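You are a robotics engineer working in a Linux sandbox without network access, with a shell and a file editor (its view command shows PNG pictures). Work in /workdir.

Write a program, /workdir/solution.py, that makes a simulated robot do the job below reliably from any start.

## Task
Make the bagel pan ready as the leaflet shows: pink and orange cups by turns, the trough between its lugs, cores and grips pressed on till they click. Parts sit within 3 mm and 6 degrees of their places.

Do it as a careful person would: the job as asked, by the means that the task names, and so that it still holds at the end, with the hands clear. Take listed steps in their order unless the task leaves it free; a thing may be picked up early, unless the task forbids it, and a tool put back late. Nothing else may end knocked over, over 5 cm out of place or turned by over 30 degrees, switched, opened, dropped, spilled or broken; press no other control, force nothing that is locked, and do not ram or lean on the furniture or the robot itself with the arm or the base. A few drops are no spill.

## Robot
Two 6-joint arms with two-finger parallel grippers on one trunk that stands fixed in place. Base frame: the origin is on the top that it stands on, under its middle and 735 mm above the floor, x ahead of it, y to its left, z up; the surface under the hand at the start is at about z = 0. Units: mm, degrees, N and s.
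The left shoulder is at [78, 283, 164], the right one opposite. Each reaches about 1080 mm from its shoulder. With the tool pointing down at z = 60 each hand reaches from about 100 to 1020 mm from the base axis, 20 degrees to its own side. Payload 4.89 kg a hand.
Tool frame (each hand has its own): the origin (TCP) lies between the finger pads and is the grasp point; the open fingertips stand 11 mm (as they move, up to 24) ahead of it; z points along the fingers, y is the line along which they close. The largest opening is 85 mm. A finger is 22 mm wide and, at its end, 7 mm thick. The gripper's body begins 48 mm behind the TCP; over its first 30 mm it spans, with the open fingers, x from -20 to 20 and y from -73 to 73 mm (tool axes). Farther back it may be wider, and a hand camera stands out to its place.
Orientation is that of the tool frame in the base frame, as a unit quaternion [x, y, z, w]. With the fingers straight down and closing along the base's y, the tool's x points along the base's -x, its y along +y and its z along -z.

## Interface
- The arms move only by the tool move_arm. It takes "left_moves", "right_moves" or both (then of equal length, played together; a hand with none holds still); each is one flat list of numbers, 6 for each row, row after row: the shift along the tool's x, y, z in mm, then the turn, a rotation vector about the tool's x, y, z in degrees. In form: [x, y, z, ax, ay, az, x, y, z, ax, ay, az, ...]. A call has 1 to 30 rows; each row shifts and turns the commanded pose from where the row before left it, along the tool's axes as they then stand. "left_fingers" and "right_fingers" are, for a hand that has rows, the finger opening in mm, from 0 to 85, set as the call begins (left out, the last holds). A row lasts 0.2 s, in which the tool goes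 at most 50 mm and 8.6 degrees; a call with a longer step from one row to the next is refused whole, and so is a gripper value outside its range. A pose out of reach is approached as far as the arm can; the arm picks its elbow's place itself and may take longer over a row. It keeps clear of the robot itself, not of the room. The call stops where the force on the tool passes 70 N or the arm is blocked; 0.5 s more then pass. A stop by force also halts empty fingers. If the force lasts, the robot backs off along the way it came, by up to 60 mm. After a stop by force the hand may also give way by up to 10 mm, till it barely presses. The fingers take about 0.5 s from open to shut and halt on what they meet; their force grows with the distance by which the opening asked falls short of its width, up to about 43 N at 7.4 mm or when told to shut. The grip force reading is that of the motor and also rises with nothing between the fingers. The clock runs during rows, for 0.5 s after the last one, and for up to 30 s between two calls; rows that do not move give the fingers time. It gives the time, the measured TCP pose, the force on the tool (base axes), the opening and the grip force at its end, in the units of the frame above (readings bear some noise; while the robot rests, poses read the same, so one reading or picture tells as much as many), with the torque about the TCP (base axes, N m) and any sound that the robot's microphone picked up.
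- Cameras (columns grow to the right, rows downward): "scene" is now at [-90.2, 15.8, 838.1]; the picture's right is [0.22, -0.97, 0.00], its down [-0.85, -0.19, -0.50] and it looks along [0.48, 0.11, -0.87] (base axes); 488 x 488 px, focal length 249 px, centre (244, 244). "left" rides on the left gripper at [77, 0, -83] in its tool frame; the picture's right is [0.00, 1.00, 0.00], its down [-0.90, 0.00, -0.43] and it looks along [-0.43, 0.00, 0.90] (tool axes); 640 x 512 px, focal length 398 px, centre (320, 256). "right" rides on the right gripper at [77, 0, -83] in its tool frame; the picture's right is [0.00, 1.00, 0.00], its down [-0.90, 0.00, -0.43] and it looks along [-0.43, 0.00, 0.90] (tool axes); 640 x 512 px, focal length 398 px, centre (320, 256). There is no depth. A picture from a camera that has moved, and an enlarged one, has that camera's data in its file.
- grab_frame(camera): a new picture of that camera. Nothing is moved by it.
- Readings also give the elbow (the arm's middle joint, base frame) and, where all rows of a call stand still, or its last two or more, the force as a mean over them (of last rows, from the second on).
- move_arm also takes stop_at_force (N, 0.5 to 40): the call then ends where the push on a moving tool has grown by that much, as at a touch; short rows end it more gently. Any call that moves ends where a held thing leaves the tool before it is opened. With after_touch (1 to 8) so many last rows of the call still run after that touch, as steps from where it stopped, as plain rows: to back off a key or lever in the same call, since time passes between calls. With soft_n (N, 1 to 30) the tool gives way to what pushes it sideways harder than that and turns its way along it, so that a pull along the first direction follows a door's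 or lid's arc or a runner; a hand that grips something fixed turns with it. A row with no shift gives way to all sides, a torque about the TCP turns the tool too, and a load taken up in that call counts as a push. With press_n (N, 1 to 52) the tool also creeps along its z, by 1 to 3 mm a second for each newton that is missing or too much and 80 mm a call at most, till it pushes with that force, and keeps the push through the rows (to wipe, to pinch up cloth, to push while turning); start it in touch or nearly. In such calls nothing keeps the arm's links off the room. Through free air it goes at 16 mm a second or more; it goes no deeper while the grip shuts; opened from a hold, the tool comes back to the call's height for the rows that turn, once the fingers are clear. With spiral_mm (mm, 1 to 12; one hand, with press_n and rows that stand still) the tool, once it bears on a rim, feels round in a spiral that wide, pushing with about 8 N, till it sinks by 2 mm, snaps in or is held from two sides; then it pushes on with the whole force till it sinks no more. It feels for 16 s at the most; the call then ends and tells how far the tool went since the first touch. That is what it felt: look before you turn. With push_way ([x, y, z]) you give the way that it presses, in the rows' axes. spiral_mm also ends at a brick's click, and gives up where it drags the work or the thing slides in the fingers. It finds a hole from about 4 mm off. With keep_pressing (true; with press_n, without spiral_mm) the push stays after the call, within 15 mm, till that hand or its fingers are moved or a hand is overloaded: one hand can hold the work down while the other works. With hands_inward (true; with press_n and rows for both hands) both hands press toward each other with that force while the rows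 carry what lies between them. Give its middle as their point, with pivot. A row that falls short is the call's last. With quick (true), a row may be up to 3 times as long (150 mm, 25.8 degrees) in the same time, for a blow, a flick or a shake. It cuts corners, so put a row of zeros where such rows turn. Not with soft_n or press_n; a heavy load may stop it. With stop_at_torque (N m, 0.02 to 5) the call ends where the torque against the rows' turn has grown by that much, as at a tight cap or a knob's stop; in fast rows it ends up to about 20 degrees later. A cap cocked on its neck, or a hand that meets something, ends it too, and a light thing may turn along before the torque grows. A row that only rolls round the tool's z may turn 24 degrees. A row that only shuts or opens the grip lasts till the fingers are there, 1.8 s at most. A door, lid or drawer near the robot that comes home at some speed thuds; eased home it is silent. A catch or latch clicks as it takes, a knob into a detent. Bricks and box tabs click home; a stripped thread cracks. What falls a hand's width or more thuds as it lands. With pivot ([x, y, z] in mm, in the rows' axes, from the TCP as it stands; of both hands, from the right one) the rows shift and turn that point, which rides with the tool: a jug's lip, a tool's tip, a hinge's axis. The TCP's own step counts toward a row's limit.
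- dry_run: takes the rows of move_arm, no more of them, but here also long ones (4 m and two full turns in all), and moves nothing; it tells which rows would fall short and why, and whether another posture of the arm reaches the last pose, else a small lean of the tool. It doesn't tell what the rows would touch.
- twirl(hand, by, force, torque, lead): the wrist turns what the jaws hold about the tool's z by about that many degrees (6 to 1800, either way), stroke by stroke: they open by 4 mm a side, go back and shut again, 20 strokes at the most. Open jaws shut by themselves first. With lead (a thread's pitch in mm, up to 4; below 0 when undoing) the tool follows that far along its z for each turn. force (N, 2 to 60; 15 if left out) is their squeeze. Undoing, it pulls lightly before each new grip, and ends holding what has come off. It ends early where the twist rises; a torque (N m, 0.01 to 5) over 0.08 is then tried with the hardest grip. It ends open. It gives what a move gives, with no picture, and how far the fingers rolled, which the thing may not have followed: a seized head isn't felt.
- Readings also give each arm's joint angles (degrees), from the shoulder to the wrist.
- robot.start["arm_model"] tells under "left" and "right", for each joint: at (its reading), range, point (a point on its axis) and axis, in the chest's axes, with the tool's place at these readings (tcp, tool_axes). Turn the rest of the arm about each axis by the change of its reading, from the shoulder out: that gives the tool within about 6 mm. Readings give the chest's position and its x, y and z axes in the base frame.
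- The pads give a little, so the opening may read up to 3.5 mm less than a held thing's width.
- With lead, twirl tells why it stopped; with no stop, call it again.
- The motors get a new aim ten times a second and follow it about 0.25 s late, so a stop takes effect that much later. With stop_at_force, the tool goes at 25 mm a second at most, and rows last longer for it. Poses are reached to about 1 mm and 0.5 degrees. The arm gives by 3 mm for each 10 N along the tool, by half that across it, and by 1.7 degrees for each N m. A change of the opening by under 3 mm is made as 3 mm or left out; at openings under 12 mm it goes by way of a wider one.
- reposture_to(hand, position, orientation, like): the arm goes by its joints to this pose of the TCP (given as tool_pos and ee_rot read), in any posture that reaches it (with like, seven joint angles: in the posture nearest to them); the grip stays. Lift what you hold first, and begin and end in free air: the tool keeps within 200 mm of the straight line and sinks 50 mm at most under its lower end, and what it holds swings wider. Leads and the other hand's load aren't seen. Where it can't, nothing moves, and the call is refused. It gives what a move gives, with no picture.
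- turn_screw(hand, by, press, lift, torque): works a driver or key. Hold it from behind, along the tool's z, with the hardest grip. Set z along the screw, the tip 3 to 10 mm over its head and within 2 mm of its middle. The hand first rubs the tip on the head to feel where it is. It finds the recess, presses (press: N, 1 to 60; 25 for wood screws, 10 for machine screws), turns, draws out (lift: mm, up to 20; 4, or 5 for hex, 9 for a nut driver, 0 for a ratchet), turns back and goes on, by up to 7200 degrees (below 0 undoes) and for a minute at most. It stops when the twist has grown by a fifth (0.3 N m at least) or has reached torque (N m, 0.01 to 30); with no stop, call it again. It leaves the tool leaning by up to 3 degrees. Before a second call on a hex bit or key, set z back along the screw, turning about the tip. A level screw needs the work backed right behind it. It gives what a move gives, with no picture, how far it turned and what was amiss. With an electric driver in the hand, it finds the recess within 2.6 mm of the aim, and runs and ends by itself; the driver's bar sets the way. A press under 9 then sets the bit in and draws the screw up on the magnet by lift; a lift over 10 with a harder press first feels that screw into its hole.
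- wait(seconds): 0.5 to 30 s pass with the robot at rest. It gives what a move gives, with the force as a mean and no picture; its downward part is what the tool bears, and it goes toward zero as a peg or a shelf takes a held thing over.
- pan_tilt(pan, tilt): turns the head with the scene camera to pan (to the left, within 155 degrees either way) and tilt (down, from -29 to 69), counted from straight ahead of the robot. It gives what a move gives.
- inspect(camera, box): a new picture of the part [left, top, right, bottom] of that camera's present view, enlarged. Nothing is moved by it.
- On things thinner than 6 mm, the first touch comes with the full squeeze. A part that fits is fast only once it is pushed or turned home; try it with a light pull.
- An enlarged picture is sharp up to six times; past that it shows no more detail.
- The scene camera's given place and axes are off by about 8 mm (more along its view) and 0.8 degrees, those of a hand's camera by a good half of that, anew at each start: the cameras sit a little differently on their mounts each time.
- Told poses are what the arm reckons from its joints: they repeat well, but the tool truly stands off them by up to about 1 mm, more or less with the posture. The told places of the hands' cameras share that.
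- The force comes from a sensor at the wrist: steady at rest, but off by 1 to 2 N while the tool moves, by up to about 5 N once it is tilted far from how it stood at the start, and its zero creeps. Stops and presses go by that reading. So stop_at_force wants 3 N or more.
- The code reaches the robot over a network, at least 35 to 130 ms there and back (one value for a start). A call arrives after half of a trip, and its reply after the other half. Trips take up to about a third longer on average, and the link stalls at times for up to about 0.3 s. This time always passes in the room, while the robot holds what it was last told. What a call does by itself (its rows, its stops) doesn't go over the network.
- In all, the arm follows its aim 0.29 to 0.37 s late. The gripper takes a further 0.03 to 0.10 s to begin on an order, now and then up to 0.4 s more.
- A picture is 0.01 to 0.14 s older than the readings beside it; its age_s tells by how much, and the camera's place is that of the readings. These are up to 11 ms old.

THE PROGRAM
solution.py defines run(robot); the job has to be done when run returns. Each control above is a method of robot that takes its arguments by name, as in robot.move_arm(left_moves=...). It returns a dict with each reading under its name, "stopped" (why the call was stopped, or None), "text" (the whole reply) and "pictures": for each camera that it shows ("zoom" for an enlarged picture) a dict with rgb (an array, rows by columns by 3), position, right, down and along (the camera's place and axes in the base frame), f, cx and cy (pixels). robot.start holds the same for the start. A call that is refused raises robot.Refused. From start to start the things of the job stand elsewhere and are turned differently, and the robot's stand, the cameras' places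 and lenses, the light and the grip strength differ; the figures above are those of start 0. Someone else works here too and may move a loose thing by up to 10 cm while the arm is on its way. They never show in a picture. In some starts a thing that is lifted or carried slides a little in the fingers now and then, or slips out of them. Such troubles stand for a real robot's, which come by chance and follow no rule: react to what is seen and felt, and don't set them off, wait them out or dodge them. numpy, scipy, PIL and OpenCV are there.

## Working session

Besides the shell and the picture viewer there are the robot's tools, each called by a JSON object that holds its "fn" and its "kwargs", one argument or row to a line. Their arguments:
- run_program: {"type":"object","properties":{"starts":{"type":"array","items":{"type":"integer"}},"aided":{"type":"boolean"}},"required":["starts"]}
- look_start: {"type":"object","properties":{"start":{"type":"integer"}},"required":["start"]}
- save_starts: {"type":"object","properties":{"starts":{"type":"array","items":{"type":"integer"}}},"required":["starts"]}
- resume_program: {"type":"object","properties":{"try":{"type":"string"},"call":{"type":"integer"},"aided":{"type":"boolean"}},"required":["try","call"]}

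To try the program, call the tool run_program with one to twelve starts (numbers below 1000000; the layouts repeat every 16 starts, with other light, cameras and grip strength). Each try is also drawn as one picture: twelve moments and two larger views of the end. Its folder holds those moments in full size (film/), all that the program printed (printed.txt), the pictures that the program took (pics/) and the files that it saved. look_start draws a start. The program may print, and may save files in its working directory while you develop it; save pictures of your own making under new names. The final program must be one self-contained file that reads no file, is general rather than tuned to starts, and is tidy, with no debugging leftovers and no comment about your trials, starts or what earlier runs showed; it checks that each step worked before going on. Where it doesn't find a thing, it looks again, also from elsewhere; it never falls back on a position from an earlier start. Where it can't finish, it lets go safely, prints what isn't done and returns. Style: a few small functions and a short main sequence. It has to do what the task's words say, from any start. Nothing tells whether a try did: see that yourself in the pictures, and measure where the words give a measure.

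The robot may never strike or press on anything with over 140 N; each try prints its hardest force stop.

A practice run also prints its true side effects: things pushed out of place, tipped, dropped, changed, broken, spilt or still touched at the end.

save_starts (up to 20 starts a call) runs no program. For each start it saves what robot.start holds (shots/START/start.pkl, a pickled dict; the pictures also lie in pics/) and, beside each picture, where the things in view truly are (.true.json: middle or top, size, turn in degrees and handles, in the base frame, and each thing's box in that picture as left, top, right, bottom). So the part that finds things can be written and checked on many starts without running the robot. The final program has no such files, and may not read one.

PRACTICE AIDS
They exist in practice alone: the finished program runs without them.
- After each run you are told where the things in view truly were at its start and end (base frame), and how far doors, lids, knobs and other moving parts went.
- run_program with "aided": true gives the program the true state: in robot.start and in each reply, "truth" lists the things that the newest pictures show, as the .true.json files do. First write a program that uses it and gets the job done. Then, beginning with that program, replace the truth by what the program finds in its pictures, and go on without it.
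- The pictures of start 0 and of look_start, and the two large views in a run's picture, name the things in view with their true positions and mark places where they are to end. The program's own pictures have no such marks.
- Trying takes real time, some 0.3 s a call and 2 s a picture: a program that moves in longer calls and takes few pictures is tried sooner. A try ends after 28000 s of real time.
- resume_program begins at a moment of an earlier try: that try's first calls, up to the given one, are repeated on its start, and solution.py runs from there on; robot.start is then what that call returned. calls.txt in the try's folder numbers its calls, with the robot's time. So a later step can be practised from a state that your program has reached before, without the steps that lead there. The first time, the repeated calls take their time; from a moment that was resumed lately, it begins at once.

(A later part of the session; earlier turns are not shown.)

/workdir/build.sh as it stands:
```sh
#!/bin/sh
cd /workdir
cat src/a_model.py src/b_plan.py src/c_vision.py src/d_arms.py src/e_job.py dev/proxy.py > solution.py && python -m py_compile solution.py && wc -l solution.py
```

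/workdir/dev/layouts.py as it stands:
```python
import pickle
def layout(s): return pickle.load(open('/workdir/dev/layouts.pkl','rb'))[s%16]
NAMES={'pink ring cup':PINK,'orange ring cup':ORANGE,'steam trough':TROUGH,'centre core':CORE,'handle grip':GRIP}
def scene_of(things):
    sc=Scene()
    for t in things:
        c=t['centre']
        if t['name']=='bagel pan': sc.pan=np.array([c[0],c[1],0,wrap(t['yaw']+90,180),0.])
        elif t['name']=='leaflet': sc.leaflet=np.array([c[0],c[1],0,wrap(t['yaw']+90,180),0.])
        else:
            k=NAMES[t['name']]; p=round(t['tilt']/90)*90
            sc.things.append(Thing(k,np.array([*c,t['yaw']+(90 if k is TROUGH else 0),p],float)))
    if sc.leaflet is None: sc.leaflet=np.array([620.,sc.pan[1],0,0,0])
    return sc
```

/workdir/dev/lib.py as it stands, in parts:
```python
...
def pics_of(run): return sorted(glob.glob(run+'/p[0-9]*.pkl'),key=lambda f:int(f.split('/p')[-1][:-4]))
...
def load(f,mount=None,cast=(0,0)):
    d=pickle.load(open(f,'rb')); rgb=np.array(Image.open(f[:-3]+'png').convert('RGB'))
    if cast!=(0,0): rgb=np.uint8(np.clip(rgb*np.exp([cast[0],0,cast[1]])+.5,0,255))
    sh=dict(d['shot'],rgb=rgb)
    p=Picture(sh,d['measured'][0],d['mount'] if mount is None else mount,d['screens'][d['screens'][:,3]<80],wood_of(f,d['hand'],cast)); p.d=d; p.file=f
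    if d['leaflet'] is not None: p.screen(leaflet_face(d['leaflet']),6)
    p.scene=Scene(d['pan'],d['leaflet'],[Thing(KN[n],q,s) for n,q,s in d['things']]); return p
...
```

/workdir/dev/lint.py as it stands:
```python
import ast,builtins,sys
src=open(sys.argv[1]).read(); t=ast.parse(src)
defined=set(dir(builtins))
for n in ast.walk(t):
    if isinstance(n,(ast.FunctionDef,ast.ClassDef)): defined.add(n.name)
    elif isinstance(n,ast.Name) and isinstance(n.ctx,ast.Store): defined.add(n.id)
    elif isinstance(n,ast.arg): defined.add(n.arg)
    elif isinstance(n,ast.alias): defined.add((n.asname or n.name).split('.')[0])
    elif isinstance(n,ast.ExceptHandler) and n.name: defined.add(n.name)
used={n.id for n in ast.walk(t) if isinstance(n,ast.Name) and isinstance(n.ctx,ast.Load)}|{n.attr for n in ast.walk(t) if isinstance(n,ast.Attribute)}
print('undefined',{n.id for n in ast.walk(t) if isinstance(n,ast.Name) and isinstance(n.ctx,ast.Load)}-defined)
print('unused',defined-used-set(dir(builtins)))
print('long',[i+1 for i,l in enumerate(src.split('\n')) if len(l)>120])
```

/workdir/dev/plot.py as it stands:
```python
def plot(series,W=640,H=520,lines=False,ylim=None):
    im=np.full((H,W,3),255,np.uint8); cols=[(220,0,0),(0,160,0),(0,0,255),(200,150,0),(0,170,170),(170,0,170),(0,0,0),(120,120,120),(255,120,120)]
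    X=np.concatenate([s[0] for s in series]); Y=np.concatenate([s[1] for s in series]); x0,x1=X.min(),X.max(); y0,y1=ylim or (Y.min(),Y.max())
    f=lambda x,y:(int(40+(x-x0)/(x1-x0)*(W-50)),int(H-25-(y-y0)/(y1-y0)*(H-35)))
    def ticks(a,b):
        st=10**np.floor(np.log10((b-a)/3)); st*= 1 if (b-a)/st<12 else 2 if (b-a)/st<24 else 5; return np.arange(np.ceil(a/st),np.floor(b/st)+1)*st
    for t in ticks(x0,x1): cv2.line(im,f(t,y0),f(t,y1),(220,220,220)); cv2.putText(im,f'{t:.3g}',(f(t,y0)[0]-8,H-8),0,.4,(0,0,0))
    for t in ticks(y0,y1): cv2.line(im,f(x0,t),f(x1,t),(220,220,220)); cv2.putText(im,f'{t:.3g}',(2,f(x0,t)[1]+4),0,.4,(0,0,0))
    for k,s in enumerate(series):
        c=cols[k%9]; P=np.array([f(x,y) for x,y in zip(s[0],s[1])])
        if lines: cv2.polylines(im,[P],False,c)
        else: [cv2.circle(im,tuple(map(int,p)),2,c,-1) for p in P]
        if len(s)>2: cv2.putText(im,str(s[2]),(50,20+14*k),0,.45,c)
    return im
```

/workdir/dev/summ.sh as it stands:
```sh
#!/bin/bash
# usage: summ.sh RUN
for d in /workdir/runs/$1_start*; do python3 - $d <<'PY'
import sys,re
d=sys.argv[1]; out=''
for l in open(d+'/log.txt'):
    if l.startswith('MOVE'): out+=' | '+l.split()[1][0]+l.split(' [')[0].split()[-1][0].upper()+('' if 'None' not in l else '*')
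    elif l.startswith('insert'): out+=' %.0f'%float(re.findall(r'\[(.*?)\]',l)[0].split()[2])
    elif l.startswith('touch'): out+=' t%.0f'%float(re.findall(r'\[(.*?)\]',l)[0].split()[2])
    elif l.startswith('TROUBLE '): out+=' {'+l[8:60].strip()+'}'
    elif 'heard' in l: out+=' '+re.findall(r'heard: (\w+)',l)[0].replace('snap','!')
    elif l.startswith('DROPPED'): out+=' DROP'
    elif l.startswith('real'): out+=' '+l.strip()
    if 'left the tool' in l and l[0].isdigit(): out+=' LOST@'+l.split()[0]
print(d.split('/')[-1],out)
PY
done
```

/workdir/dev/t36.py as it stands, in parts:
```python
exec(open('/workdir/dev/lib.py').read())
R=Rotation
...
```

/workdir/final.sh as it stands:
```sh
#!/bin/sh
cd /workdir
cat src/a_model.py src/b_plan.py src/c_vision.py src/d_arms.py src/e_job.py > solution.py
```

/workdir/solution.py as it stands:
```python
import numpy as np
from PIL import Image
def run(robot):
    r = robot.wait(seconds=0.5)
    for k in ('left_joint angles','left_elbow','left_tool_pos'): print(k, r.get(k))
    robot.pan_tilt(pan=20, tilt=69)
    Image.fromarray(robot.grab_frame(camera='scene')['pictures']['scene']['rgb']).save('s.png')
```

```bash
cd /workdir; grep -A9 "MOVE trough" runs/036_start143/log.txt | cut -c1-165 | head -44; for f in $(grep -l "left the tool" runs/0{28,31,33,34,35,36}_start*/log.txt); do echo -n "$f: "; awk '/^MOVE/{m=$2" "$3; n++} /left the tool/ && /^[0-9]/{printf "%s(#%d) ", m, n}' $f; echo; done
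```

```text
MOVE trough right [ 402.58 -354.34   12.     -3.28    0.  ] [ 402.58 -354.34   33.63   86.72    0.  ] -> [379.61 -26.26  16.    -2.26   0.  ] [379.61 -26.26  37.63  
50 look right [ 402.58 -354.27   87.38   86.73   -0.07] steam trough [403.0, -355.0, 12.0] yaw -93.0 tilt 0 rel [ 1.19 -0.56 74.79]
51 t67.2 right n2 {} [402.6, -354.1, 86.8] F [0.0, 0.8, -0.4] w 38.8 0.1
52 t70.2 right n12 {'stop_at_force': 7} [402.8, -354.2, 33.4] F [-0.4, 0.3, -0.1] w 38.8 0.1
53 t71.7 right n3 {'right_fingers': 0.0} [402.8, -354.2, 33.5] F [0.0, 0.3, 0.3] w 28.1 41.4
54 t73.0 right n3 {'right_fingers': 0.0} [402.8, -354.2, 33.5] F [-0.1, 0.2, 0.5] w 28.1 41.8
55 t74.5 right n4 {} [402.7, -354.3, 87.7] F [0.2, 0.2, -0.4] w 0.0 33.8 stopped in row 4 (right hand): the held thing left the tool; the commanded pose is now the m
TROUBLE a part could not be carried to its place
56 t76.2 right n3 {'right_fingers': 35.0} [402.8, -354.3, 87.6] F [0.3, 0.3, -0.3] w 34.9 0.1
57 t77.6 right n3 {'right_fingers': 85.0} [402.8, -354.3, 87.6] F [0.2, 0.2, -0.3] w 84.8 0.0
--
MOVE trough right [ 403.2  -354.56   12.     -3.35    0.  ] [ 403.2  -354.56   33.63   86.65    0.  ] -> [379.31 -25.98  16.    -2.24   0.  ] [379.31 -25.98  37.63  
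65 look right [ 403.08 -354.54   87.56   86.61   -0.  ] steam trough [403.0, -355.0, 12.0] yaw -93.0 tilt 0 rel [ 0.49 -0.02 75.4 ]
66 t87.5 right n2 {} [402.8, -355.1, 87.7] F [-0.1, 0.6, 0.1] w 39.6 0.1
67 t90.6 right n12 {'stop_at_force': 7} [402.3, -355.3, 34.3] F [0.0, -0.2, 0.0] w 39.6 0.0
68 t92.2 right n3 {'right_fingers': 0.0} [402.3, -355.3, 34.3] F [0.2, -0.1, 0.1] w 0.0 33.7
69 t93.7 right n3 {'right_fingers': 35.0} [402.3, -355.3, 34.3] F [0.1, 0.0, -0.1] w 34.9 0.0
70 t95.2 right n4 {} [402.4, -355.4, 87.6] F [-0.2, 0.5, -0.5] w 34.9 0.0
71 t96.8 right n3 {'right_fingers': 85.0} [402.5, -355.4, 87.5] F [-0.2, 0.4, -0.6] w 85.2 0.0
72 look right [ 402.68 -354.98   87.62   86.7     0.04] centre core [343.0, -374.0, 17.0] yaw -79.0 tilt 0 rel [21.66 58.12 70.78]
TROUBLE the fingers did not get hold of the trough
--
MOVE trough right [ 418.43 -447.75   12.     -3.39    0.  ] [ 418.43 -447.75   33.63   86.61    0.  ] -> [379.32 -26.12  16.    -2.23   0.  ] [379.32 -26.12  37.63  
82 look right [ 418.66 -447.85   87.62   86.61   -0.05] steam trough [418.0, -449.0, 12.0] yaw -93.0 tilt 0 rel [ 1.19  1.35 75.59]
83 t110.0 right n2 {} [419.1, -448.8, 87.5] F [0.1, 0.4, 0.0] w 39.3 0.0
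84 t113.1 right n12 {'stop_at_force': 7} [418.2, -448.6, 33.4] F [-0.2, -0.1, -0.3] w 39.3 0.1
85 t114.5 right n3 {'right_fingers': 0.0} [418.2, -448.6, 33.5] F [0.2, 0.2, 0.4] w 28.1 41.7
86 t115.8 right n3 {'right_fingers': 0.0} [418.2, -448.6, 33.5] F [0.2, 0.3, 0.2] w 28.1 42.0
87 t117.1 right n4 {} [418.4, -448.6, 88.1] F [-0.3, 0.1, 0.0] w 0.0 30.4 stopped in row 4 (right hand): the held thing left the tool; the commanded pose is now the 
TROUBLE a part could not be carried to its place
88 t118.5 right n3 {'right_fingers': 35.0} [418.5, -448.6, 88.0] F [-0.4, 0.4, -0.2] w 34.9 0.1
89 t120.2 right n3 {'right_fingers': 85.0} [418.5, -448.6, 88.0] F [-0.4, 0.1, -0.1] w 85.2 0.0
--
MOVE trough right [ 416.21 -447.34   12.     -1.52    0.  ] [ 416.21 -447.34   33.63   88.48    0.  ] -> [379.5  -25.98  16.    -2.22   0.  ] [379.5  -25.98  37.63  
97 look right [ 416.24 -447.36   87.62   88.5    -0.07] steam trough [416.0, -448.0, 12.0] yaw -92.0 tilt 0 rel [ 0.92 -0.04 75.6 ]
98 t130.0 right n2 {} [416.1, -447.3, 87.5] F [0.2, 0.1, 0.1] w 38.8 0.1
99 t133.1 right n12 {'stop_at_force': 7} [416.2, -447.6, 34.0] F [-0.2, 0.4, -0.1] w 38.8 0.0
100 t134.5 right n3 {'right_fingers': 0.0} [416.2, -447.6, 34.2] F [0.4, 0.3, 0.8] w 28.1 41.6
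101 t135.8 right n3 {'right_fingers': 0.0} [416.2, -447.6, 34.2] F [0.3, 0.2, 0.7] w 28.1 42.0
102 t137.2 right n4 {} [415.9, -447.2, 88.9] F [0.0, 0.3, -0.6] w 28.1 42.1
104 t140.4 right n12 {} [379.3, -26.4, 86.5] F [-0.1, 0.2, -0.5] w 28.1 41.2
105 look right [379.43 -26.33  87.69  87.81   0.02] steam trough [379.0, -27.0, 64.0] yaw -92.0 tilt 0 rel [ 0.58  0.37 22.5 ]
106 t143.2 right n9 {'stop_at_force': 7} [379.6, -26.3, 49.1] F [0.3, 0.3, -0.8] w 28.1 41.4
runs/028_start72/log.txt: core left(#14) 
runs/028_start76/log.txt: pink cup(#4) 
runs/028_start78/log.txt: grip right(#16) 
runs/031_start83/log.txt: trough right(#1) 
runs/034_start115/log.txt: trough right(#1) 
runs/034_start123/log.txt: orange cup(#5) 
runs/035_start129/log.txt: trough right(#1) 
runs/035_start131/log.txt: core right(#25) 
runs/035_start135/log.txt: trough right(#1) 
runs/036_start131/log.txt: core right(#19) core right(#21) 
runs/036_start143/log.txt: trough right(#1) trough right(#3) 
```

```bash
cd /workdir; ./final.sh; python3 dev/lint.py solution.py; ./build.sh
```

```text
undefined set()
unused {'_', '__init__', 'run'}
long []
1564 solution.py
```

{"fn": "run_program", "kwargs": {
  "starts": [137,144,145,150,151,152,153,162,164,171,172,179],
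  "aided": true
}}

```text
start 137: the program ran to its end; ended at 648 s after 420 calls; force stops 0; side effects: none; picture: runs/039_start137/film.png
truly, at the start (base frame, mm): bagel pan middle [274.0, 105.0, 20.0], turned -81.0 degrees; pink ring cup middle [216.0, 322.0, 12.0], turned -96.0 degrees; orange ring cup middle [315.0, 325.0, 12.0], turned -97.0 degrees; pink ring cup middle [344.0, 444.0, 12.0], turned -75.0 degrees; pink ring cup middle [407.0, 328.0, 12.0], turned -29.0 degrees; orange ring cup middle [448.0, 456.0, 12.0], turned -84.0 degrees; steam trough middle [384.0, -210.0, 12.0], turned -96.0 degrees; centre core middle [179.0, -126.0, 17.0], turned -124.0 degrees; centre core middle [125.0, -161.0, 17.0], turned -79.0 degrees; centre core middle [242.0, -223.0, 10.0], turned 103.0 degrees; centre core middle [278.0, -95.0, 17.0], turned -75.0 degrees; centre core middle [189.0, -182.0, 17.0], turned -108.0 degrees; centre core middle [297.0, -291.0, 10.0], turned 128.0 degrees; handle grip middle [447.0, -76.0, 9.0], turned -16.0 degrees; handle grip middle [556.0, -133.0, 13.0], turned -106.0 degrees; leaflet middle [595.0, 177.0, 133.0], turned -89.0 degrees
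truly, at the end (base frame, mm): bagel pan middle [274.0, 105.0, 20.0], turned -81.0 degrees; pink ring cup middle [201.0, 183.0, 16.0], turned -82.0 degrees; orange ring cup middle [320.0, 202.0, 16.0], turned -114.0 degrees; pink ring cup middle [229.0, 9.0, 16.0], turned -46.0 degrees; orange ring cup middle [215.0, 96.0, 16.0], turned 167.0 degrees; pink ring cup middle [334.0, 114.0, 16.0], turned -32.0 degrees; orange ring cup middle [347.0, 27.0, 16.0], turned -102.0 degrees; steam trough middle [275.0, 105.0, 16.0], turned -81.0 degrees; centre core middle [333.0, 114.0, 26.0], turned -124.0 degrees; centre core middle [228.0, 9.0, 26.0], turned -80.0 degrees; centre core middle [201.0, 183.0, 26.0], turned -51.0 degrees; centre core middle [347.0, 28.0, 26.0], turned -77.0 degrees; centre core middle [215.0, 96.0, 26.0], turned -84.0 degrees; handle grip middle [252.0, 250.0, 35.0], turned 99.0 degrees; handle grip middle [297.0, -40.0, 35.0], turned -81.0 degrees; leaflet middle [595.0, 177.0, 133.0], turned -89.0 degrees

start 144: the program ran to its end; ended at 605 s after 417 calls; force stops 0; side effects: none; picture: runs/039_start144/film.png
truly, at the start (base frame, mm): bagel pan middle [328.0, 120.0, 20.0], turned -89.0 degrees; pink ring cup middle [205.0, 333.0, 12.0], turned -88.0 degrees; orange ring cup middle [293.0, 346.0, 12.0], turned 108.0 degrees; pink ring cup middle [383.0, 471.0, 12.0], turned -90.0 degrees; orange ring cup middle [302.0, 466.0, 12.0], turned 92.0 degrees; pink ring cup middle [424.0, 325.0, 12.0], turned -93.0 degrees; orange ring cup middle [558.0, 445.0, 12.0], turned -92.0 degrees; steam trough middle [406.0, -175.0, 12.0], turned -80.0 degrees; centre core middle [212.0, -107.0, 10.0], turned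 176.0 degrees; centre core middle [469.0, 0.0, 17.0], turned -114.0 degrees; handle grip middle [565.0, -138.0, 13.0], turned -69.0 degrees; handle grip middle [575.0, -197.0, 13.0], turned -99.0 degrees; leaflet middle [622.0, 121.0, 133.0], turned -95.0 degrees
truly, at the end (base frame, mm): bagel pan middle [328.0, 120.0, 20.0], turned -89.0 degrees; pink ring cup middle [268.0, 207.0, 16.0], turned -90.0 degrees; orange ring cup middle [268.0, 119.0, 16.0], turned 136.0 degrees; pink ring cup middle [269.0, 31.0, 16.0], turned -86.0 degrees; orange ring cup middle [387.0, 209.0, 16.0], turned 106.0 degrees; pink ring cup middle [388.0, 121.0, 16.0], turned -97.0 degrees; orange ring cup middle [389.0, 33.0, 16.0], turned -120.0 degrees; steam trough middle [328.0, 120.0, 16.0], turned -89.0 degrees; centre core middle [389.0, 33.0, 26.0], turned -118.0 degrees; handle grip middle [326.0, 267.0, 35.0], turned 91.0 degrees; handle grip middle [330.0, -26.0, 35.0], turned -89.0 degrees; leaflet middle [622.0, 121.0, 133.0], turned -95.0 degrees

start 145: the program ran to its end; ended at 714 s after 495 calls; force stops 0; side effects: none; picture: runs/039_start145/film.png
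truly, at the start (base frame, mm): bagel pan middle [327.0, -31.0, 20.0], turned -85.0 degrees; pink ring cup middle [221.0, 185.0, 12.0], turned -72.0 degrees; orange ring cup middle [351.0, 175.0, 12.0], turned -87.0 degrees; pink ring cup middle [410.0, 286.0, 12.0], turned 9.0 degrees; orange ring cup middle [223.0, 305.0, 12.0], turned -104.0 degrees; pink ring cup middle [443.0, 179.0, 12.0], turned -79.0 degrees; orange ring cup middle [550.0, 300.0, 12.0], turned -171.0 degrees; steam trough middle [426.0, -295.0, 12.0], turned -82.0 degrees; centre core middle [174.0, -134.0, 17.0], turned -111.0 degrees; centre core middle [215.0, -313.0, 10.0], turned -34.0 degrees; centre core middle [275.0, -325.0, 17.0], turned -91.0 degrees; centre core middle [272.0, -243.0, 17.0], turned -110.0 degrees; centre core middle [265.0, -380.0, 10.0], turned -5.0 degrees; centre core middle [324.0, -316.0, 17.0], turned -103.0 degrees; handle grip middle [500.0, -290.0, 13.0], turned -84.0 degrees; handle grip middle [534.0, -353.0, 9.0], turned 58.0 degrees
truly, at the end (base frame, mm): bagel pan middle [318.0, -31.0, 20.0], turned -85.0 degrees; pink ring cup middle [251.0, 52.0, 16.0], turned -89.0 degrees; orange ring cup middle [371.0, 62.0, 16.0], turned -103.0 degrees; pink ring cup middle [265.0, -124.0, 16.0], turned 8.0 degrees; orange ring cup middle [258.0, -36.0, 16.0], turned -106.0 degrees; pink ring cup middle [378.0, -26.0, 16.0], turned -78.0 degrees; orange ring cup middle [386.0, -114.0, 16.0], turned -176.0 degrees; steam trough middle [318.0, -31.0, 16.0], turned -85.0 degrees; centre core middle [385.0, -114.0, 26.0], turned -109.0 degrees; centre core middle [251.0, 52.0, 26.0], turned 105.0 degrees; centre core middle [265.0, -124.0, 26.0], turned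 -106.0 degrees; centre core middle [371.0, 62.0, 26.0], turned -112.0 degrees; centre core middle [258.0, -36.0, 26.0], turned 72.0 degrees; centre core middle [378.0, -26.0, 26.0], turned -105.0 degrees; handle grip middle [330.0, -177.0, 35.0], turned -85.0 degrees; handle grip middle [306.0, 115.0, 35.0], turned 95.0 degrees

start 150: the program ran to its end; ended at 575 s after 390 calls; force stops 0; side effects: none; picture: runs/039_start150/film.png
truly, at the start (base frame, mm): bagel pan middle [364.0, 105.0, 20.0], turned -80.0 degrees; orange ring cup middle [313.0, 338.0, 12.0], turned -90.0 degrees; pink ring cup middle [394.0, 427.0, 12.0], turned -89.0 degrees; pink ring cup middle [480.0, 322.0, 12.0], turned -97.0 degrees; orange ring cup middle [498.0, 418.0, 12.0], turned -116.0 degrees; steam trough middle [420.0, -151.0, 12.0], turned -72.0 degrees; centre core middle [170.0, 1.0, 10.0], turned -70.0 degrees; centre core middle [223.0, -174.0, 10.0], turned 97.0 degrees; centre core middle [303.0, -198.0, 17.0], turned -76.0 degrees; centre core middle [292.0, -130.0, 17.0], turned -77.0 degrees; centre core middle [353.0, -178.0, 17.0], turned -119.0 degrees; centre core middle [427.0, -255.0, 17.0], turned -129.0 degrees; handle grip middle [502.0, -169.0, 13.0], turned -94.0 degrees; handle grip middle [527.0, -253.0, 13.0], turned -88.0 degrees; leaflet middle [635.0, 144.0, 133.0], turned -90.0 degrees
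truly, at the end (base frame, mm): bagel pan middle [364.0, 105.0, 20.0], turned -80.0 degrees; pink ring cup middle [291.0, 181.0, 16.0], turned -51.0 degrees; orange ring cup middle [409.0, 201.0, 16.0], turned -104.0 degrees; pink ring cup middle [320.0, 8.0, 16.0], turned -105.0 degrees; orange ring cup middle [306.0, 95.0, 16.0], turned 155.0 degrees; pink ring cup middle [423.0, 115.0, 16.0], turned -105.0 degrees; orange ring cup middle [438.0, 28.0, 16.0], turned -90.0 degrees; steam trough middle [364.0, 106.0, 16.0], turned -80.0 degrees; centre core middle [305.0, 95.0, 26.0], turned 56.0 degrees; centre core middle [290.0, 181.0, 26.0], turned -39.0 degrees; centre core middle [320.0, 8.0, 26.0], turned -75.0 degrees; centre core middle [409.0, 202.0, 26.0], turned -78.0 degrees; centre core middle [424.0, 115.0, 26.0], turned -124.0 degrees; centre core middle [438.0, 28.0, 26.0], turned -135.0 degrees; handle grip middle [389.0, -40.0, 35.0], turned -81.0 degrees; handle grip middle [340.0, 249.0, 35.0], turned -80.0 degrees

start 151: the program ran to its end; ended at 605 s after 417 calls; force stops 0; side effects: none; picture: runs/039_start151/film.png
truly, at the start (base frame, mm): bagel pan middle [394.0, 45.0, 20.0], turned -87.0 degrees; pink ring cup middle [277.0, 254.0, 12.0], turned -95.0 degrees; orange ring cup middle [364.0, 274.0, 12.0], turned -90.0 degrees; pink ring cup middle [395.0, 422.0, 12.0], turned -81.0 degrees; orange ring cup middle [176.0, 314.0, 12.0], turned -70.0 degrees; pink ring cup middle [460.0, 268.0, 12.0], turned -84.0 degrees; orange ring cup middle [485.0, 405.0, 12.0], turned -99.0 degrees; steam trough middle [415.0, -208.0, 12.0], turned -83.0 degrees; centre core middle [248.0, -244.0, 17.0], turned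 -69.0 degrees; centre core middle [373.0, -356.0, 10.0], turned 82.0 degrees; centre core middle [273.0, -199.0, 17.0], turned -66.0 degrees; centre core middle [292.0, -297.0, 10.0], turned -13.0 degrees; handle grip middle [572.0, -194.0, 9.0], turned -13.0 degrees; handle grip middle [457.0, -318.0, 13.0], turned -84.0 degrees; leaflet middle [619.0, 92.0, 133.0], turned -90.0 degrees
truly, at the end (base frame, mm): bagel pan middle [394.0, 45.0, 20.0], turned -87.0 degrees; pink ring cup middle [331.0, 130.0, 16.0], turned -109.0 degrees; orange ring cup middle [450.0, 136.0, 16.0], turned -59.0 degrees; pink ring cup middle [339.0, -46.0, 16.0], turned -78.0 degrees; orange ring cup middle [335.0, 42.0, 16.0], turned -54.0 degrees; pink ring cup middle [455.0, 48.0, 16.0], turned -87.0 degrees; orange ring cup middle [459.0, -40.0, 16.0], turned -126.0 degrees; steam trough middle [395.0, 45.0, 16.0], turned -88.0 degrees; centre core middle [459.0, -40.0, 26.0], turned -57.0 degrees; centre core middle [339.0, -46.0, 26.0], turned -67.0 degrees; centre core middle [454.0, 48.0, 26.0], turned -75.0 degrees; handle grip middle [388.0, 191.0, 35.0], turned -87.0 degrees; handle grip middle [401.0, -101.0, 35.0], turned -87.0 degrees; leaflet middle [619.0, 92.0, 133.0], turned -90.0 degrees

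start 152: the program ran to its end; ended at 638 s after 462 calls; force stops 0; side effects: none; picture: runs/039_start152/film.png
truly, at the start (base frame, mm): bagel pan middle [341.0, 11.0, 20.0], turned 90.0 degrees; pink ring cup middle [213.0, 252.0, 12.0], turned -69.0 degrees; orange ring cup middle [373.0, 233.0, 12.0], turned -106.0 degrees; pink ring cup middle [401.0, 325.0, 12.0], turned -92.0 degrees; orange ring cup middle [230.0, 351.0, 12.0], turned -95.0 degrees; pink ring cup middle [497.0, 188.0, 12.0], turned -91.0 degrees; orange ring cup middle [600.0, 314.0, 12.0], turned -56.0 degrees; steam trough middle [429.0, -300.0, 12.0], turned -82.0 degrees; centre core middle [188.0, -147.0, 17.0], turned -85.0 degrees; centre core middle [182.0, -250.0, 17.0], turned -76.0 degrees; centre core middle [170.0, -303.0, 17.0], turned -61.0 degrees; centre core middle [282.0, -219.0, 10.0], turned 42.0 degrees; centre core middle [345.0, -272.0, 17.0], turned -80.0 degrees; centre core middle [232.0, -342.0, 17.0], turned -86.0 degrees; handle grip middle [463.0, -181.0, 13.0], turned -103.0 degrees; handle grip middle [523.0, -263.0, 9.0], turned 170.0 degrees
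truly, at the end (base frame, mm): bagel pan middle [341.0, 11.0, 20.0], turned 89.0 degrees; pink ring cup middle [279.0, -77.0, 16.0], turned -55.0 degrees; orange ring cup middle [399.0, -78.0, 16.0], turned -79.0 degrees; pink ring cup middle [282.0, 99.0, 16.0], turned -91.0 degrees; orange ring cup middle [280.0, 12.0, 16.0], turned -70.0 degrees; pink ring cup middle [401.0, 10.0, 16.0], turned -105.0 degrees; orange ring cup middle [402.0, 98.0, 16.0], turned -56.0 degrees; steam trough middle [341.0, 11.0, 16.0], turned -91.0 degrees; centre core middle [401.0, 10.0, 26.0], turned -83.0 degrees; centre core middle [400.0, -78.0, 26.0], turned -90.0 degrees; centre core middle [281.0, 11.0, 26.0], turned -104.0 degrees; centre core middle [280.0, -77.0, 26.0], turned 145.0 degrees; centre core middle [401.0, 98.0, 26.0], turned -86.0 degrees; centre core middle [281.0, 99.0, 26.0], turned -87.0 degrees; handle grip middle [342.0, 157.0, 35.0], turned -90.0 degrees; handle grip middle [339.0, -136.0, 35.0], turned -90.0 degrees

start 153: the program ran to its end; ended at 745 s after 512 calls; force stops 0; side effects: none; picture: runs/039_start153/film.png
truly, at the start (base frame, mm): bagel pan middle [274.0, 105.0, 20.0], turned -81.0 degrees; orange ring cup middle [315.0, 325.0, 12.0], turned -97.0 degrees; pink ring cup middle [344.0, 444.0, 12.0], turned -75.0 degrees; pink ring cup middle [407.0, 328.0, 12.0], turned -29.0 degrees; orange ring cup middle [448.0, 456.0, 12.0], turned -84.0 degrees; steam trough middle [384.0, -210.0, 12.0], turned -96.0 degrees; centre core middle [179.0, -126.0, 17.0], turned -124.0 degrees; centre core middle [125.0, -161.0, 17.0], turned -79.0 degrees; centre core middle [242.0, -223.0, 10.0], turned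 103.0 degrees; centre core middle [278.0, -95.0, 17.0], turned -75.0 degrees; centre core middle [189.0, -182.0, 17.0], turned -108.0 degrees; centre core middle [297.0, -291.0, 10.0], turned 128.0 degrees; handle grip middle [447.0, -76.0, 9.0], turned -16.0 degrees; handle grip middle [556.0, -133.0, 13.0], turned -106.0 degrees; leaflet middle [595.0, 177.0, 133.0], turned -89.0 degrees
truly, at the end (base frame, mm): bagel pan middle [274.0, 105.0, 20.0], turned -81.0 degrees; pink ring cup middle [201.0, 182.0, 16.0], turned -81.0 degrees; orange ring cup middle [319.0, 201.0, 16.0], turned -115.0 degrees; pink ring cup middle [229.0, 9.0, 16.0], turned -47.0 degrees; orange ring cup middle [215.0, 96.0, 16.0], turned 166.0 degrees; pink ring cup middle [333.0, 114.0, 16.0], turned -28.0 degrees; orange ring cup middle [347.0, 28.0, 16.0], turned -87.0 degrees; steam trough middle [274.0, 105.0, 16.0], turned -81.0 degrees; centre core middle [333.0, 114.0, 26.0], turned -123.0 degrees; centre core middle [229.0, 9.0, 26.0], turned -93.0 degrees; centre core middle [201.0, 182.0, 26.0], turned -31.0 degrees; centre core middle [347.0, 27.0, 26.0], turned -68.0 degrees; centre core middle [320.0, 201.0, 26.0], turned -141.0 degrees; centre core middle [215.0, 96.0, 26.0], turned -84.0 degrees; handle grip middle [297.0, -40.0, 35.0], turned -81.0 degrees; handle grip middle [630.0, -95.0, 13.0], turned -95.0 degrees
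Stopped: no grip is where a hand can take it. Not fitted: 1 x grip.

start 162: the program ran to its end; ended at 801 s after 546 calls; force stops 0; side effects: none; picture: runs/039_start162/film.png
truly, at the start (base frame, mm): bagel pan middle [235.0, 30.0, 20.0], turned 12.0 degrees; pink ring cup middle [180.0, 229.0, 12.0], turned -83.0 degrees; orange ring cup middle [328.0, 239.0, 12.0], turned -94.0 degrees; pink ring cup middle [358.0, 345.0, 12.0], turned -87.0 degrees; orange ring cup middle [241.0, 367.0, 12.0], turned -101.0 degrees; pink ring cup middle [437.0, 224.0, 12.0], turned -85.0 degrees; orange ring cup middle [525.0, 277.0, 12.0], turned -104.0 degrees; steam trough middle [379.0, -269.0, 12.0], turned -90.0 degrees; centre core middle [260.0, -237.0, 17.0], turned -88.0 degrees; centre core middle [118.0, -161.0, 17.0], turned -96.0 degrees; centre core middle [243.0, -200.0, 17.0], turned -112.0 degrees; centre core middle [287.0, -152.0, 17.0], turned -106.0 degrees; centre core middle [201.0, -223.0, 17.0], turned -120.0 degrees; handle grip middle [440.0, -208.0, 9.0], turned 161.0 degrees; handle grip middle [536.0, -299.0, 13.0], turned -91.0 degrees; leaflet middle [588.0, 0.0, 133.0], turned -90.0 degrees
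truly, at the end (base frame, mm): bagel pan middle [235.0, 30.0, 20.0], turned 12.0 degrees; pink ring cup middle [136.0, 71.0, 16.0], turned -87.0 degrees; orange ring cup middle [223.0, 88.0, 16.0], turned -142.0 degrees; pink ring cup middle [248.0, -29.0, 16.0], turned -145.0 degrees; orange ring cup middle [162.0, -47.0, 16.0], turned -145.0 degrees; pink ring cup middle [309.0, 106.0, 16.0], turned -12.0 degrees; orange ring cup middle [333.0, -11.0, 16.0], turned -105.0 degrees; steam trough middle [236.0, 30.0, 16.0], turned -168.0 degrees; centre core middle [248.0, -29.0, 26.0], turned -86.0 degrees; centre core middle [223.0, 88.0, 26.0], turned -107.0 degrees; centre core middle [137.0, 70.0, 26.0], turned 106.0 degrees; centre core middle [309.0, 106.0, 26.0], turned -109.0 degrees; centre core middle [334.0, -11.0, 26.0], turned -111.0 degrees; centre core middle [161.0, -47.0, 26.0], turned -122.0 degrees; handle grip middle [92.0, 0.0, 35.0], turned -168.0 degrees; handle grip middle [379.0, 60.0, 35.0], turned -168.0 degrees

start 164: the program ran to its end; ended at 985 s after 698 calls; force stops 0; side effects: none; picture: runs/039_start164/film.png
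truly, at the start (base frame, mm): bagel pan middle [322.0, 64.0, 20.0], turned -80.0 degrees; pink ring cup middle [249.0, 292.0, 12.0], turned -89.0 degrees; orange ring cup middle [341.0, 288.0, 12.0], turned -83.0 degrees; pink ring cup middle [398.0, 390.0, 12.0], turned -90.0 degrees; orange ring cup middle [240.0, 388.0, 12.0], turned -102.0 degrees; pink ring cup middle [458.0, 286.0, 12.0], turned -99.0 degrees; orange ring cup middle [567.0, 386.0, 12.0], turned -94.0 degrees; steam trough middle [416.0, -225.0, 12.0], turned -96.0 degrees; centre core middle [361.0, -128.0, 10.0], turned 8.0 degrees; centre core middle [285.0, -153.0, 17.0], turned -59.0 degrees; centre core middle [211.0, -211.0, 17.0], turned -104.0 degrees; centre core middle [341.0, -166.0, 17.0], turned -93.0 degrees; centre core middle [284.0, -212.0, 17.0], turned -116.0 degrees; centre core middle [476.0, -178.0, 17.0], turned -91.0 degrees; handle grip middle [589.0, -175.0, 13.0], turned -115.0 degrees; handle grip middle [488.0, -280.0, 13.0], turned -63.0 degrees
truly, at the end (base frame, mm): bagel pan middle [322.0, 64.0, 20.0], turned -80.0 degrees; pink ring cup middle [247.0, 140.0, 16.0], turned -102.0 degrees; orange ring cup middle [365.0, 162.0, 16.0], turned -86.0 degrees; pink ring cup middle [279.0, -33.0, 16.0], turned -104.0 degrees; orange ring cup middle [263.0, 53.0, 16.0], turned -122.0 degrees; pink ring cup middle [381.0, 75.0, 16.0], turned -96.0 degrees; orange ring cup middle [396.0, -11.0, 16.0], turned -114.0 degrees; steam trough middle [322.0, 64.0, 16.0], turned -80.0 degrees; centre core middle [263.0, 53.0, 26.0], turned 122.0 degrees; centre core middle [381.0, 75.0, 26.0], turned -56.0 degrees; centre core middle [279.0, -33.0, 26.0], turned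 -103.0 degrees; centre core middle [397.0, -11.0, 26.0], turned -99.0 degrees; centre core middle [365.0, 162.0, 26.0], turned -110.0 degrees; centre core middle [476.0, -178.0, 17.0], turned -91.0 degrees; handle grip middle [488.0, -280.0, 13.0], turned -63.0 degrees; leaflet middle [587.0, -106.0, 149.0], turned -71.0 degrees
Stopped: the fingers did not get hold of the core. Not fitted: 1 x core, 2 x grip.

start 171: the program ran to its end; ended at 641 s after 462 calls; force stops 0; side effects: none; picture: runs/039_start171/film.png
truly, at the start (base frame, mm): bagel pan middle [200.0, -46.0, 20.0], turned -90.0 degrees; pink ring cup middle [172.0, 178.0, 12.0], turned -114.0 degrees; orange ring cup middle [259.0, 179.0, 12.0], turned -90.0 degrees; pink ring cup middle [289.0, 284.0, 12.0], turned -97.0 degrees; orange ring cup middle [190.0, 305.0, 12.0], turned -65.0 degrees; pink ring cup middle [365.0, 113.0, 12.0], turned -68.0 degrees; orange ring cup middle [380.0, 325.0, 12.0], turned -70.0 degrees; steam trough middle [298.0, -355.0, 12.0], turned -96.0 degrees; centre core middle [69.0, -202.0, 10.0], turned -94.0 degrees; centre core middle [182.0, -312.0, 17.0], turned -96.0 degrees; handle grip middle [415.0, -285.0, 9.0], turned 16.0 degrees; handle grip middle [357.0, -225.0, 13.0], turned -89.0 degrees; leaflet middle [542.0, -5.0, 133.0], turned -89.0 degrees
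truly, at the end (base frame, mm): bagel pan middle [200.0, -46.0, 20.0], turned -90.0 degrees; pink ring cup middle [139.0, 42.0, 16.0], turned -127.0 degrees; orange ring cup middle [259.0, 43.0, 16.0], turned -62.0 degrees; pink ring cup middle [140.0, -134.0, 16.0], turned -84.0 degrees; orange ring cup middle [140.0, -46.0, 16.0], turned -63.0 degrees; pink ring cup middle [259.0, -45.0, 16.0], turned -68.0 degrees; orange ring cup middle [261.0, -133.0, 16.0], turned -100.0 degrees; steam trough middle [200.0, -45.0, 16.0], turned -89.0 degrees; centre core middle [140.0, -46.0, 26.0], turned 61.0 degrees; centre core middle [259.0, 43.0, 26.0], turned -159.0 degrees; centre core middle [139.0, 42.0, 26.0], turned -104.0 degrees; centre core middle [260.0, -45.0, 26.0], turned -156.0 degrees; centre core middle [140.0, -134.0, 26.0], turned -127.0 degrees; centre core middle [260.0, -133.0, 26.0], turned -120.0 degrees; handle grip middle [198.0, 101.0, 35.0], turned 90.0 degrees; handle grip middle [201.0, -192.0, 35.0], turned -90.0 degrees

start 172: the program ran to its end; ended at 633 s after 446 calls; force stops 0; side effects: none; picture: runs/039_start172/film.png
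truly, at the start (base frame, mm): bagel pan middle [215.0, 83.0, 20.0], turned -88.0 degrees; orange ring cup middle [218.0, 286.0, 12.0], turned -99.0 degrees; pink ring cup middle [302.0, 395.0, 12.0], turned -98.0 degrees; pink ring cup middle [348.0, 293.0, 12.0], turned -89.0 degrees; orange ring cup middle [396.0, 433.0, 12.0], turned 160.0 degrees; steam trough middle [315.0, -203.0, 12.0], turned -96.0 degrees; centre core middle [131.0, -167.0, 10.0], turned -53.0 degrees; centre core middle [139.0, -252.0, 10.0], turned -116.0 degrees; centre core middle [213.0, -232.0, 17.0], turned -115.0 degrees; centre core middle [325.0, -114.0, 17.0], turned -95.0 degrees; centre core middle [195.0, -176.0, 17.0], turned -80.0 degrees; centre core middle [244.0, -329.0, 17.0], turned -115.0 degrees; handle grip middle [481.0, -168.0, 13.0], turned -114.0 degrees; handle grip middle [397.0, -216.0, 13.0], turned -98.0 degrees; leaflet middle [516.0, 116.0, 133.0], turned -89.0 degrees
truly, at the end (base frame, mm): bagel pan middle [215.0, 83.0, 20.0], turned -88.0 degrees; pink ring cup middle [152.0, 168.0, 16.0], turned -97.0 degrees; orange ring cup middle [273.0, 173.0, 16.0], turned -64.0 degrees; pink ring cup middle [159.0, -8.0, 16.0], turned -82.0 degrees; orange ring cup middle [155.0, 80.0, 16.0], turned -64.0 degrees; pink ring cup middle [275.0, 85.0, 16.0], turned -94.0 degrees; orange ring cup middle [279.0, -3.0, 16.0], turned 137.0 degrees; steam trough middle [215.0, 83.0, 16.0], turned -88.0 degrees; centre core middle [155.0, 80.0, 26.0], turned 122.0 degrees; centre core middle [152.0, 168.0, 26.0], turned -77.0 degrees; centre core middle [272.0, 173.0, 26.0], turned -134.0 degrees; centre core middle [279.0, -3.0, 26.0], turned -94.0 degrees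; centre core middle [275.0, 85.0, 26.0], turned -81.0 degrees; centre core middle [159.0, -8.0, 26.0], turned -117.0 degrees; handle grip middle [221.0, -64.0, 35.0], turned -88.0 degrees; handle grip middle [210.0, 229.0, 35.0], turned -88.0 degrees

start 179: the program ran to its end; ended at 774 s after 522 calls; force stops 0; side effects: none; picture: runs/039_start179/film.png
truly, at the start (base frame, mm): bagel pan middle [238.0, 3.0, 20.0], turned -88.0 degrees; pink ring cup middle [57.0, 247.0, 12.0], turned -102.0 degrees; orange ring cup middle [175.0, 230.0, 12.0], turned 22.0 degrees; pink ring cup middle [250.0, 325.0, 12.0], turned -99.0 degrees; orange ring cup middle [153.0, 329.0, 12.0], turned -85.0 degrees; pink ring cup middle [318.0, 221.0, 12.0], turned -100.0 degrees; orange ring cup middle [376.0, 344.0, 12.0], turned -101.0 degrees; steam trough middle [264.0, -281.0, 12.0], turned -97.0 degrees; centre core middle [-4.0, -84.0, 10.0], turned 80.0 degrees; centre core middle [41.0, -167.0, 10.0], turned 170.0 degrees; centre core middle [100.0, -231.0, 17.0], turned -129.0 degrees; centre core middle [148.0, -262.0, 17.0], turned -102.0 degrees; handle grip middle [268.0, -181.0, 13.0], turned -106.0 degrees; handle grip middle [442.0, -213.0, 13.0], turned -58.0 degrees; leaflet middle [469.0, 42.0, 133.0], turned -90.0 degrees
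truly, at the end (base frame, mm): bagel pan middle [238.0, 3.0, 20.0], turned -88.0 degrees; pink ring cup middle [175.0, 89.0, 16.0], turned -56.0 degrees; orange ring cup middle [295.0, 94.0, 16.0], turned 68.0 degrees; pink ring cup middle [181.0, -87.0, 16.0], turned -85.0 degrees; orange ring cup middle [178.0, 1.0, 16.0], turned -100.0 degrees; pink ring cup middle [298.0, 5.0, 16.0], turned -100.0 degrees; orange ring cup middle [302.0, -82.0, 16.0], turned -53.0 degrees; steam trough middle [239.0, 4.0, 16.0], turned -88.0 degrees; centre core middle [179.0, 1.0, 26.0], turned 147.0 degrees; centre core middle [295.0, 94.0, 26.0], turned -81.0 degrees; centre core middle [175.0, 89.0, 26.0], turned -104.0 degrees; centre core middle [302.0, -82.0, 26.0], turned -149.0 degrees; centre core middle [298.0, 6.0, 26.0], turned -157.0 degrees; centre core middle [182.0, -87.0, 26.0], turned 104.0 degrees; handle grip middle [244.0, -143.0, 35.0], turned -88.0 degrees; handle grip middle [233.0, 150.0, 35.0], turned 92.0 degrees
```

```bash
cd /workdir; dev/summ.sh 039 | sed 's/| [po]L 1[789] //g; s/| cR ! -\?[01] //g' | cut -c1-330; grep -c "leant\|pop" runs/039_start*/log.txt | grep -v ":0"; cat > dev/t37.py <<'EOF'
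exec(open('/workdir/dev/lib.py').read())
last={}
for f in pics_of(sys.argv[1]):
    d=pickle.load(open(f,'rb'))
    for t in d['truth'] or []:
        if t['name'] in sys.argv[2:]:
            c=(tuple(t['centre']),t['yaw'],t.get('tilt'))
            if all(np.linalg.norm(np.subtract(c[0],k))>2 for k in last): print(f[-8:-4],t['name'],c); last[c[0]]=1
EOF
python3 dev/t37.py runs/039_start164 leaflet 'handle grip'; python3 dev/t37.py runs/039_start153 'handle grip'
```

```text
039_start137  | tR 0 | cR* | cR* | gR ! -0 | gR* | gR* | gR ! -0 real 944 cpu 35
039_start144  | tR 0 | cL ! 0 | cR* | gR LOST@330 {a part could not be carried to its place} | gR ! -0 | gR* | gR* | gR ! 1 real 905 cpu 36
039_start145  | tR 7 7 {the trough has slid in the fingers, or something is} | tR* | tR LOST@99 {a part could not be carried to its place} | tR 0 | cR* | cR* | gR ! -0 | gR* LOST@425 {stopped in row 16 (right hand): the held thing left} | gR* LOST@442 | gR* | gR ! -0 real 1023 cpu 40
039_start150  | tR 6 0 | cL* | cR ! -2 | cR* | gR ! 0 | gR ! -0 real 878 cpu 32
039_start151  | tR -0 | cR* | cR* | gR ! -0 | gR* | gR* | gR ! 0 real 872 cpu 33
039_start152  | tR -0 | pL {the pink cup has slid in the fingers, or something i} | cR 12 14 ! -0 | cR* | cR* | gR ! -0 | gR* | gR* | gR ! 0 real 1012 cpu 37
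039_start153  | tR LOST@55 {a part could not be carried to its place} | tR -0 | cR* | cR* | gR {the grip is not where it was} | gR* | gR ! -0 {no grip is where a hand can take it} {no grip is where a hand can take it} {no grip is where a hand can take it} {no grip is where a hand can take it} {no grip is where a hand can take it
039_start162  | tR 0 | pL {the pink cup is not where it was} | cR 12 15 ! 0 | cR* {the fingers did not get hold of the core} | cR* {the fingers did not get hold of the core} | cR* | cR* | gR ! -0 | gR* | gL* | gR* | gL ! 0 real 1167 cpu 47
039_start164  | tR {the trough is not where it was} | tR -0 | cR* | cR* {no core is where a hand can take it} {no core is where a hand can take it} | cR* {the fingers did not get hold of the core} {no core is where a hand can take it} | cL* {the fingers did not get hold of the core} | cL* {the fingers did not get hold of the cor
039_start171  | tR 0 | cR* | cR* {no core is where a hand can take it} {no core is where a hand can take it} | cR* | cR* | gR ! 0 | gL* | gR ! 0 real 1021 cpu 42
039_start172  | tR 0 | pL* {the pink cup has to be taken another way} | pL* | cR* | cR* | cR* | cR* | gR ! -0 | gL ! 0 real 1020 cpu 39
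039_start179  | tR 6 8 5 5 10 9 9 4 2 | oL* | cR ! -3 | cR* | cR* | cR* | cR* | cR* | cR* | gR ! 0 | gR ! -0 real 1172 cpu 46
p007 handle grip ((589.0, -175.0, 13.0), -115.0, 0)
p007 handle grip ((488.0, -280.0, 13.0), -63.0, 0)
p148 handle grip ((611.0, -250.0, 13.0), -77.0, 0)
p007 handle grip ((447.0, -76.0, 9.0), -16.0, 90)
p007 handle grip ((556.0, -133.0, 13.0), -106.0, 0)
p358 handle grip ((612.0, -107.0, 13.0), -99.0, 0)
p361 handle grip ((630.0, -95.0, 13.0), -95.0, 0)
p376 handle grip ((471.0, -100.0, 69.0), -75.0, 0)
p381 handle grip ((471.0, -101.0, 13.0), -75.0, 0)
p393 handle grip ((297.0, -40.0, 67.0), -81.0, 0)
p400 handle grip ((297.0, -40.0, 35.0), -81.0, 0)
```

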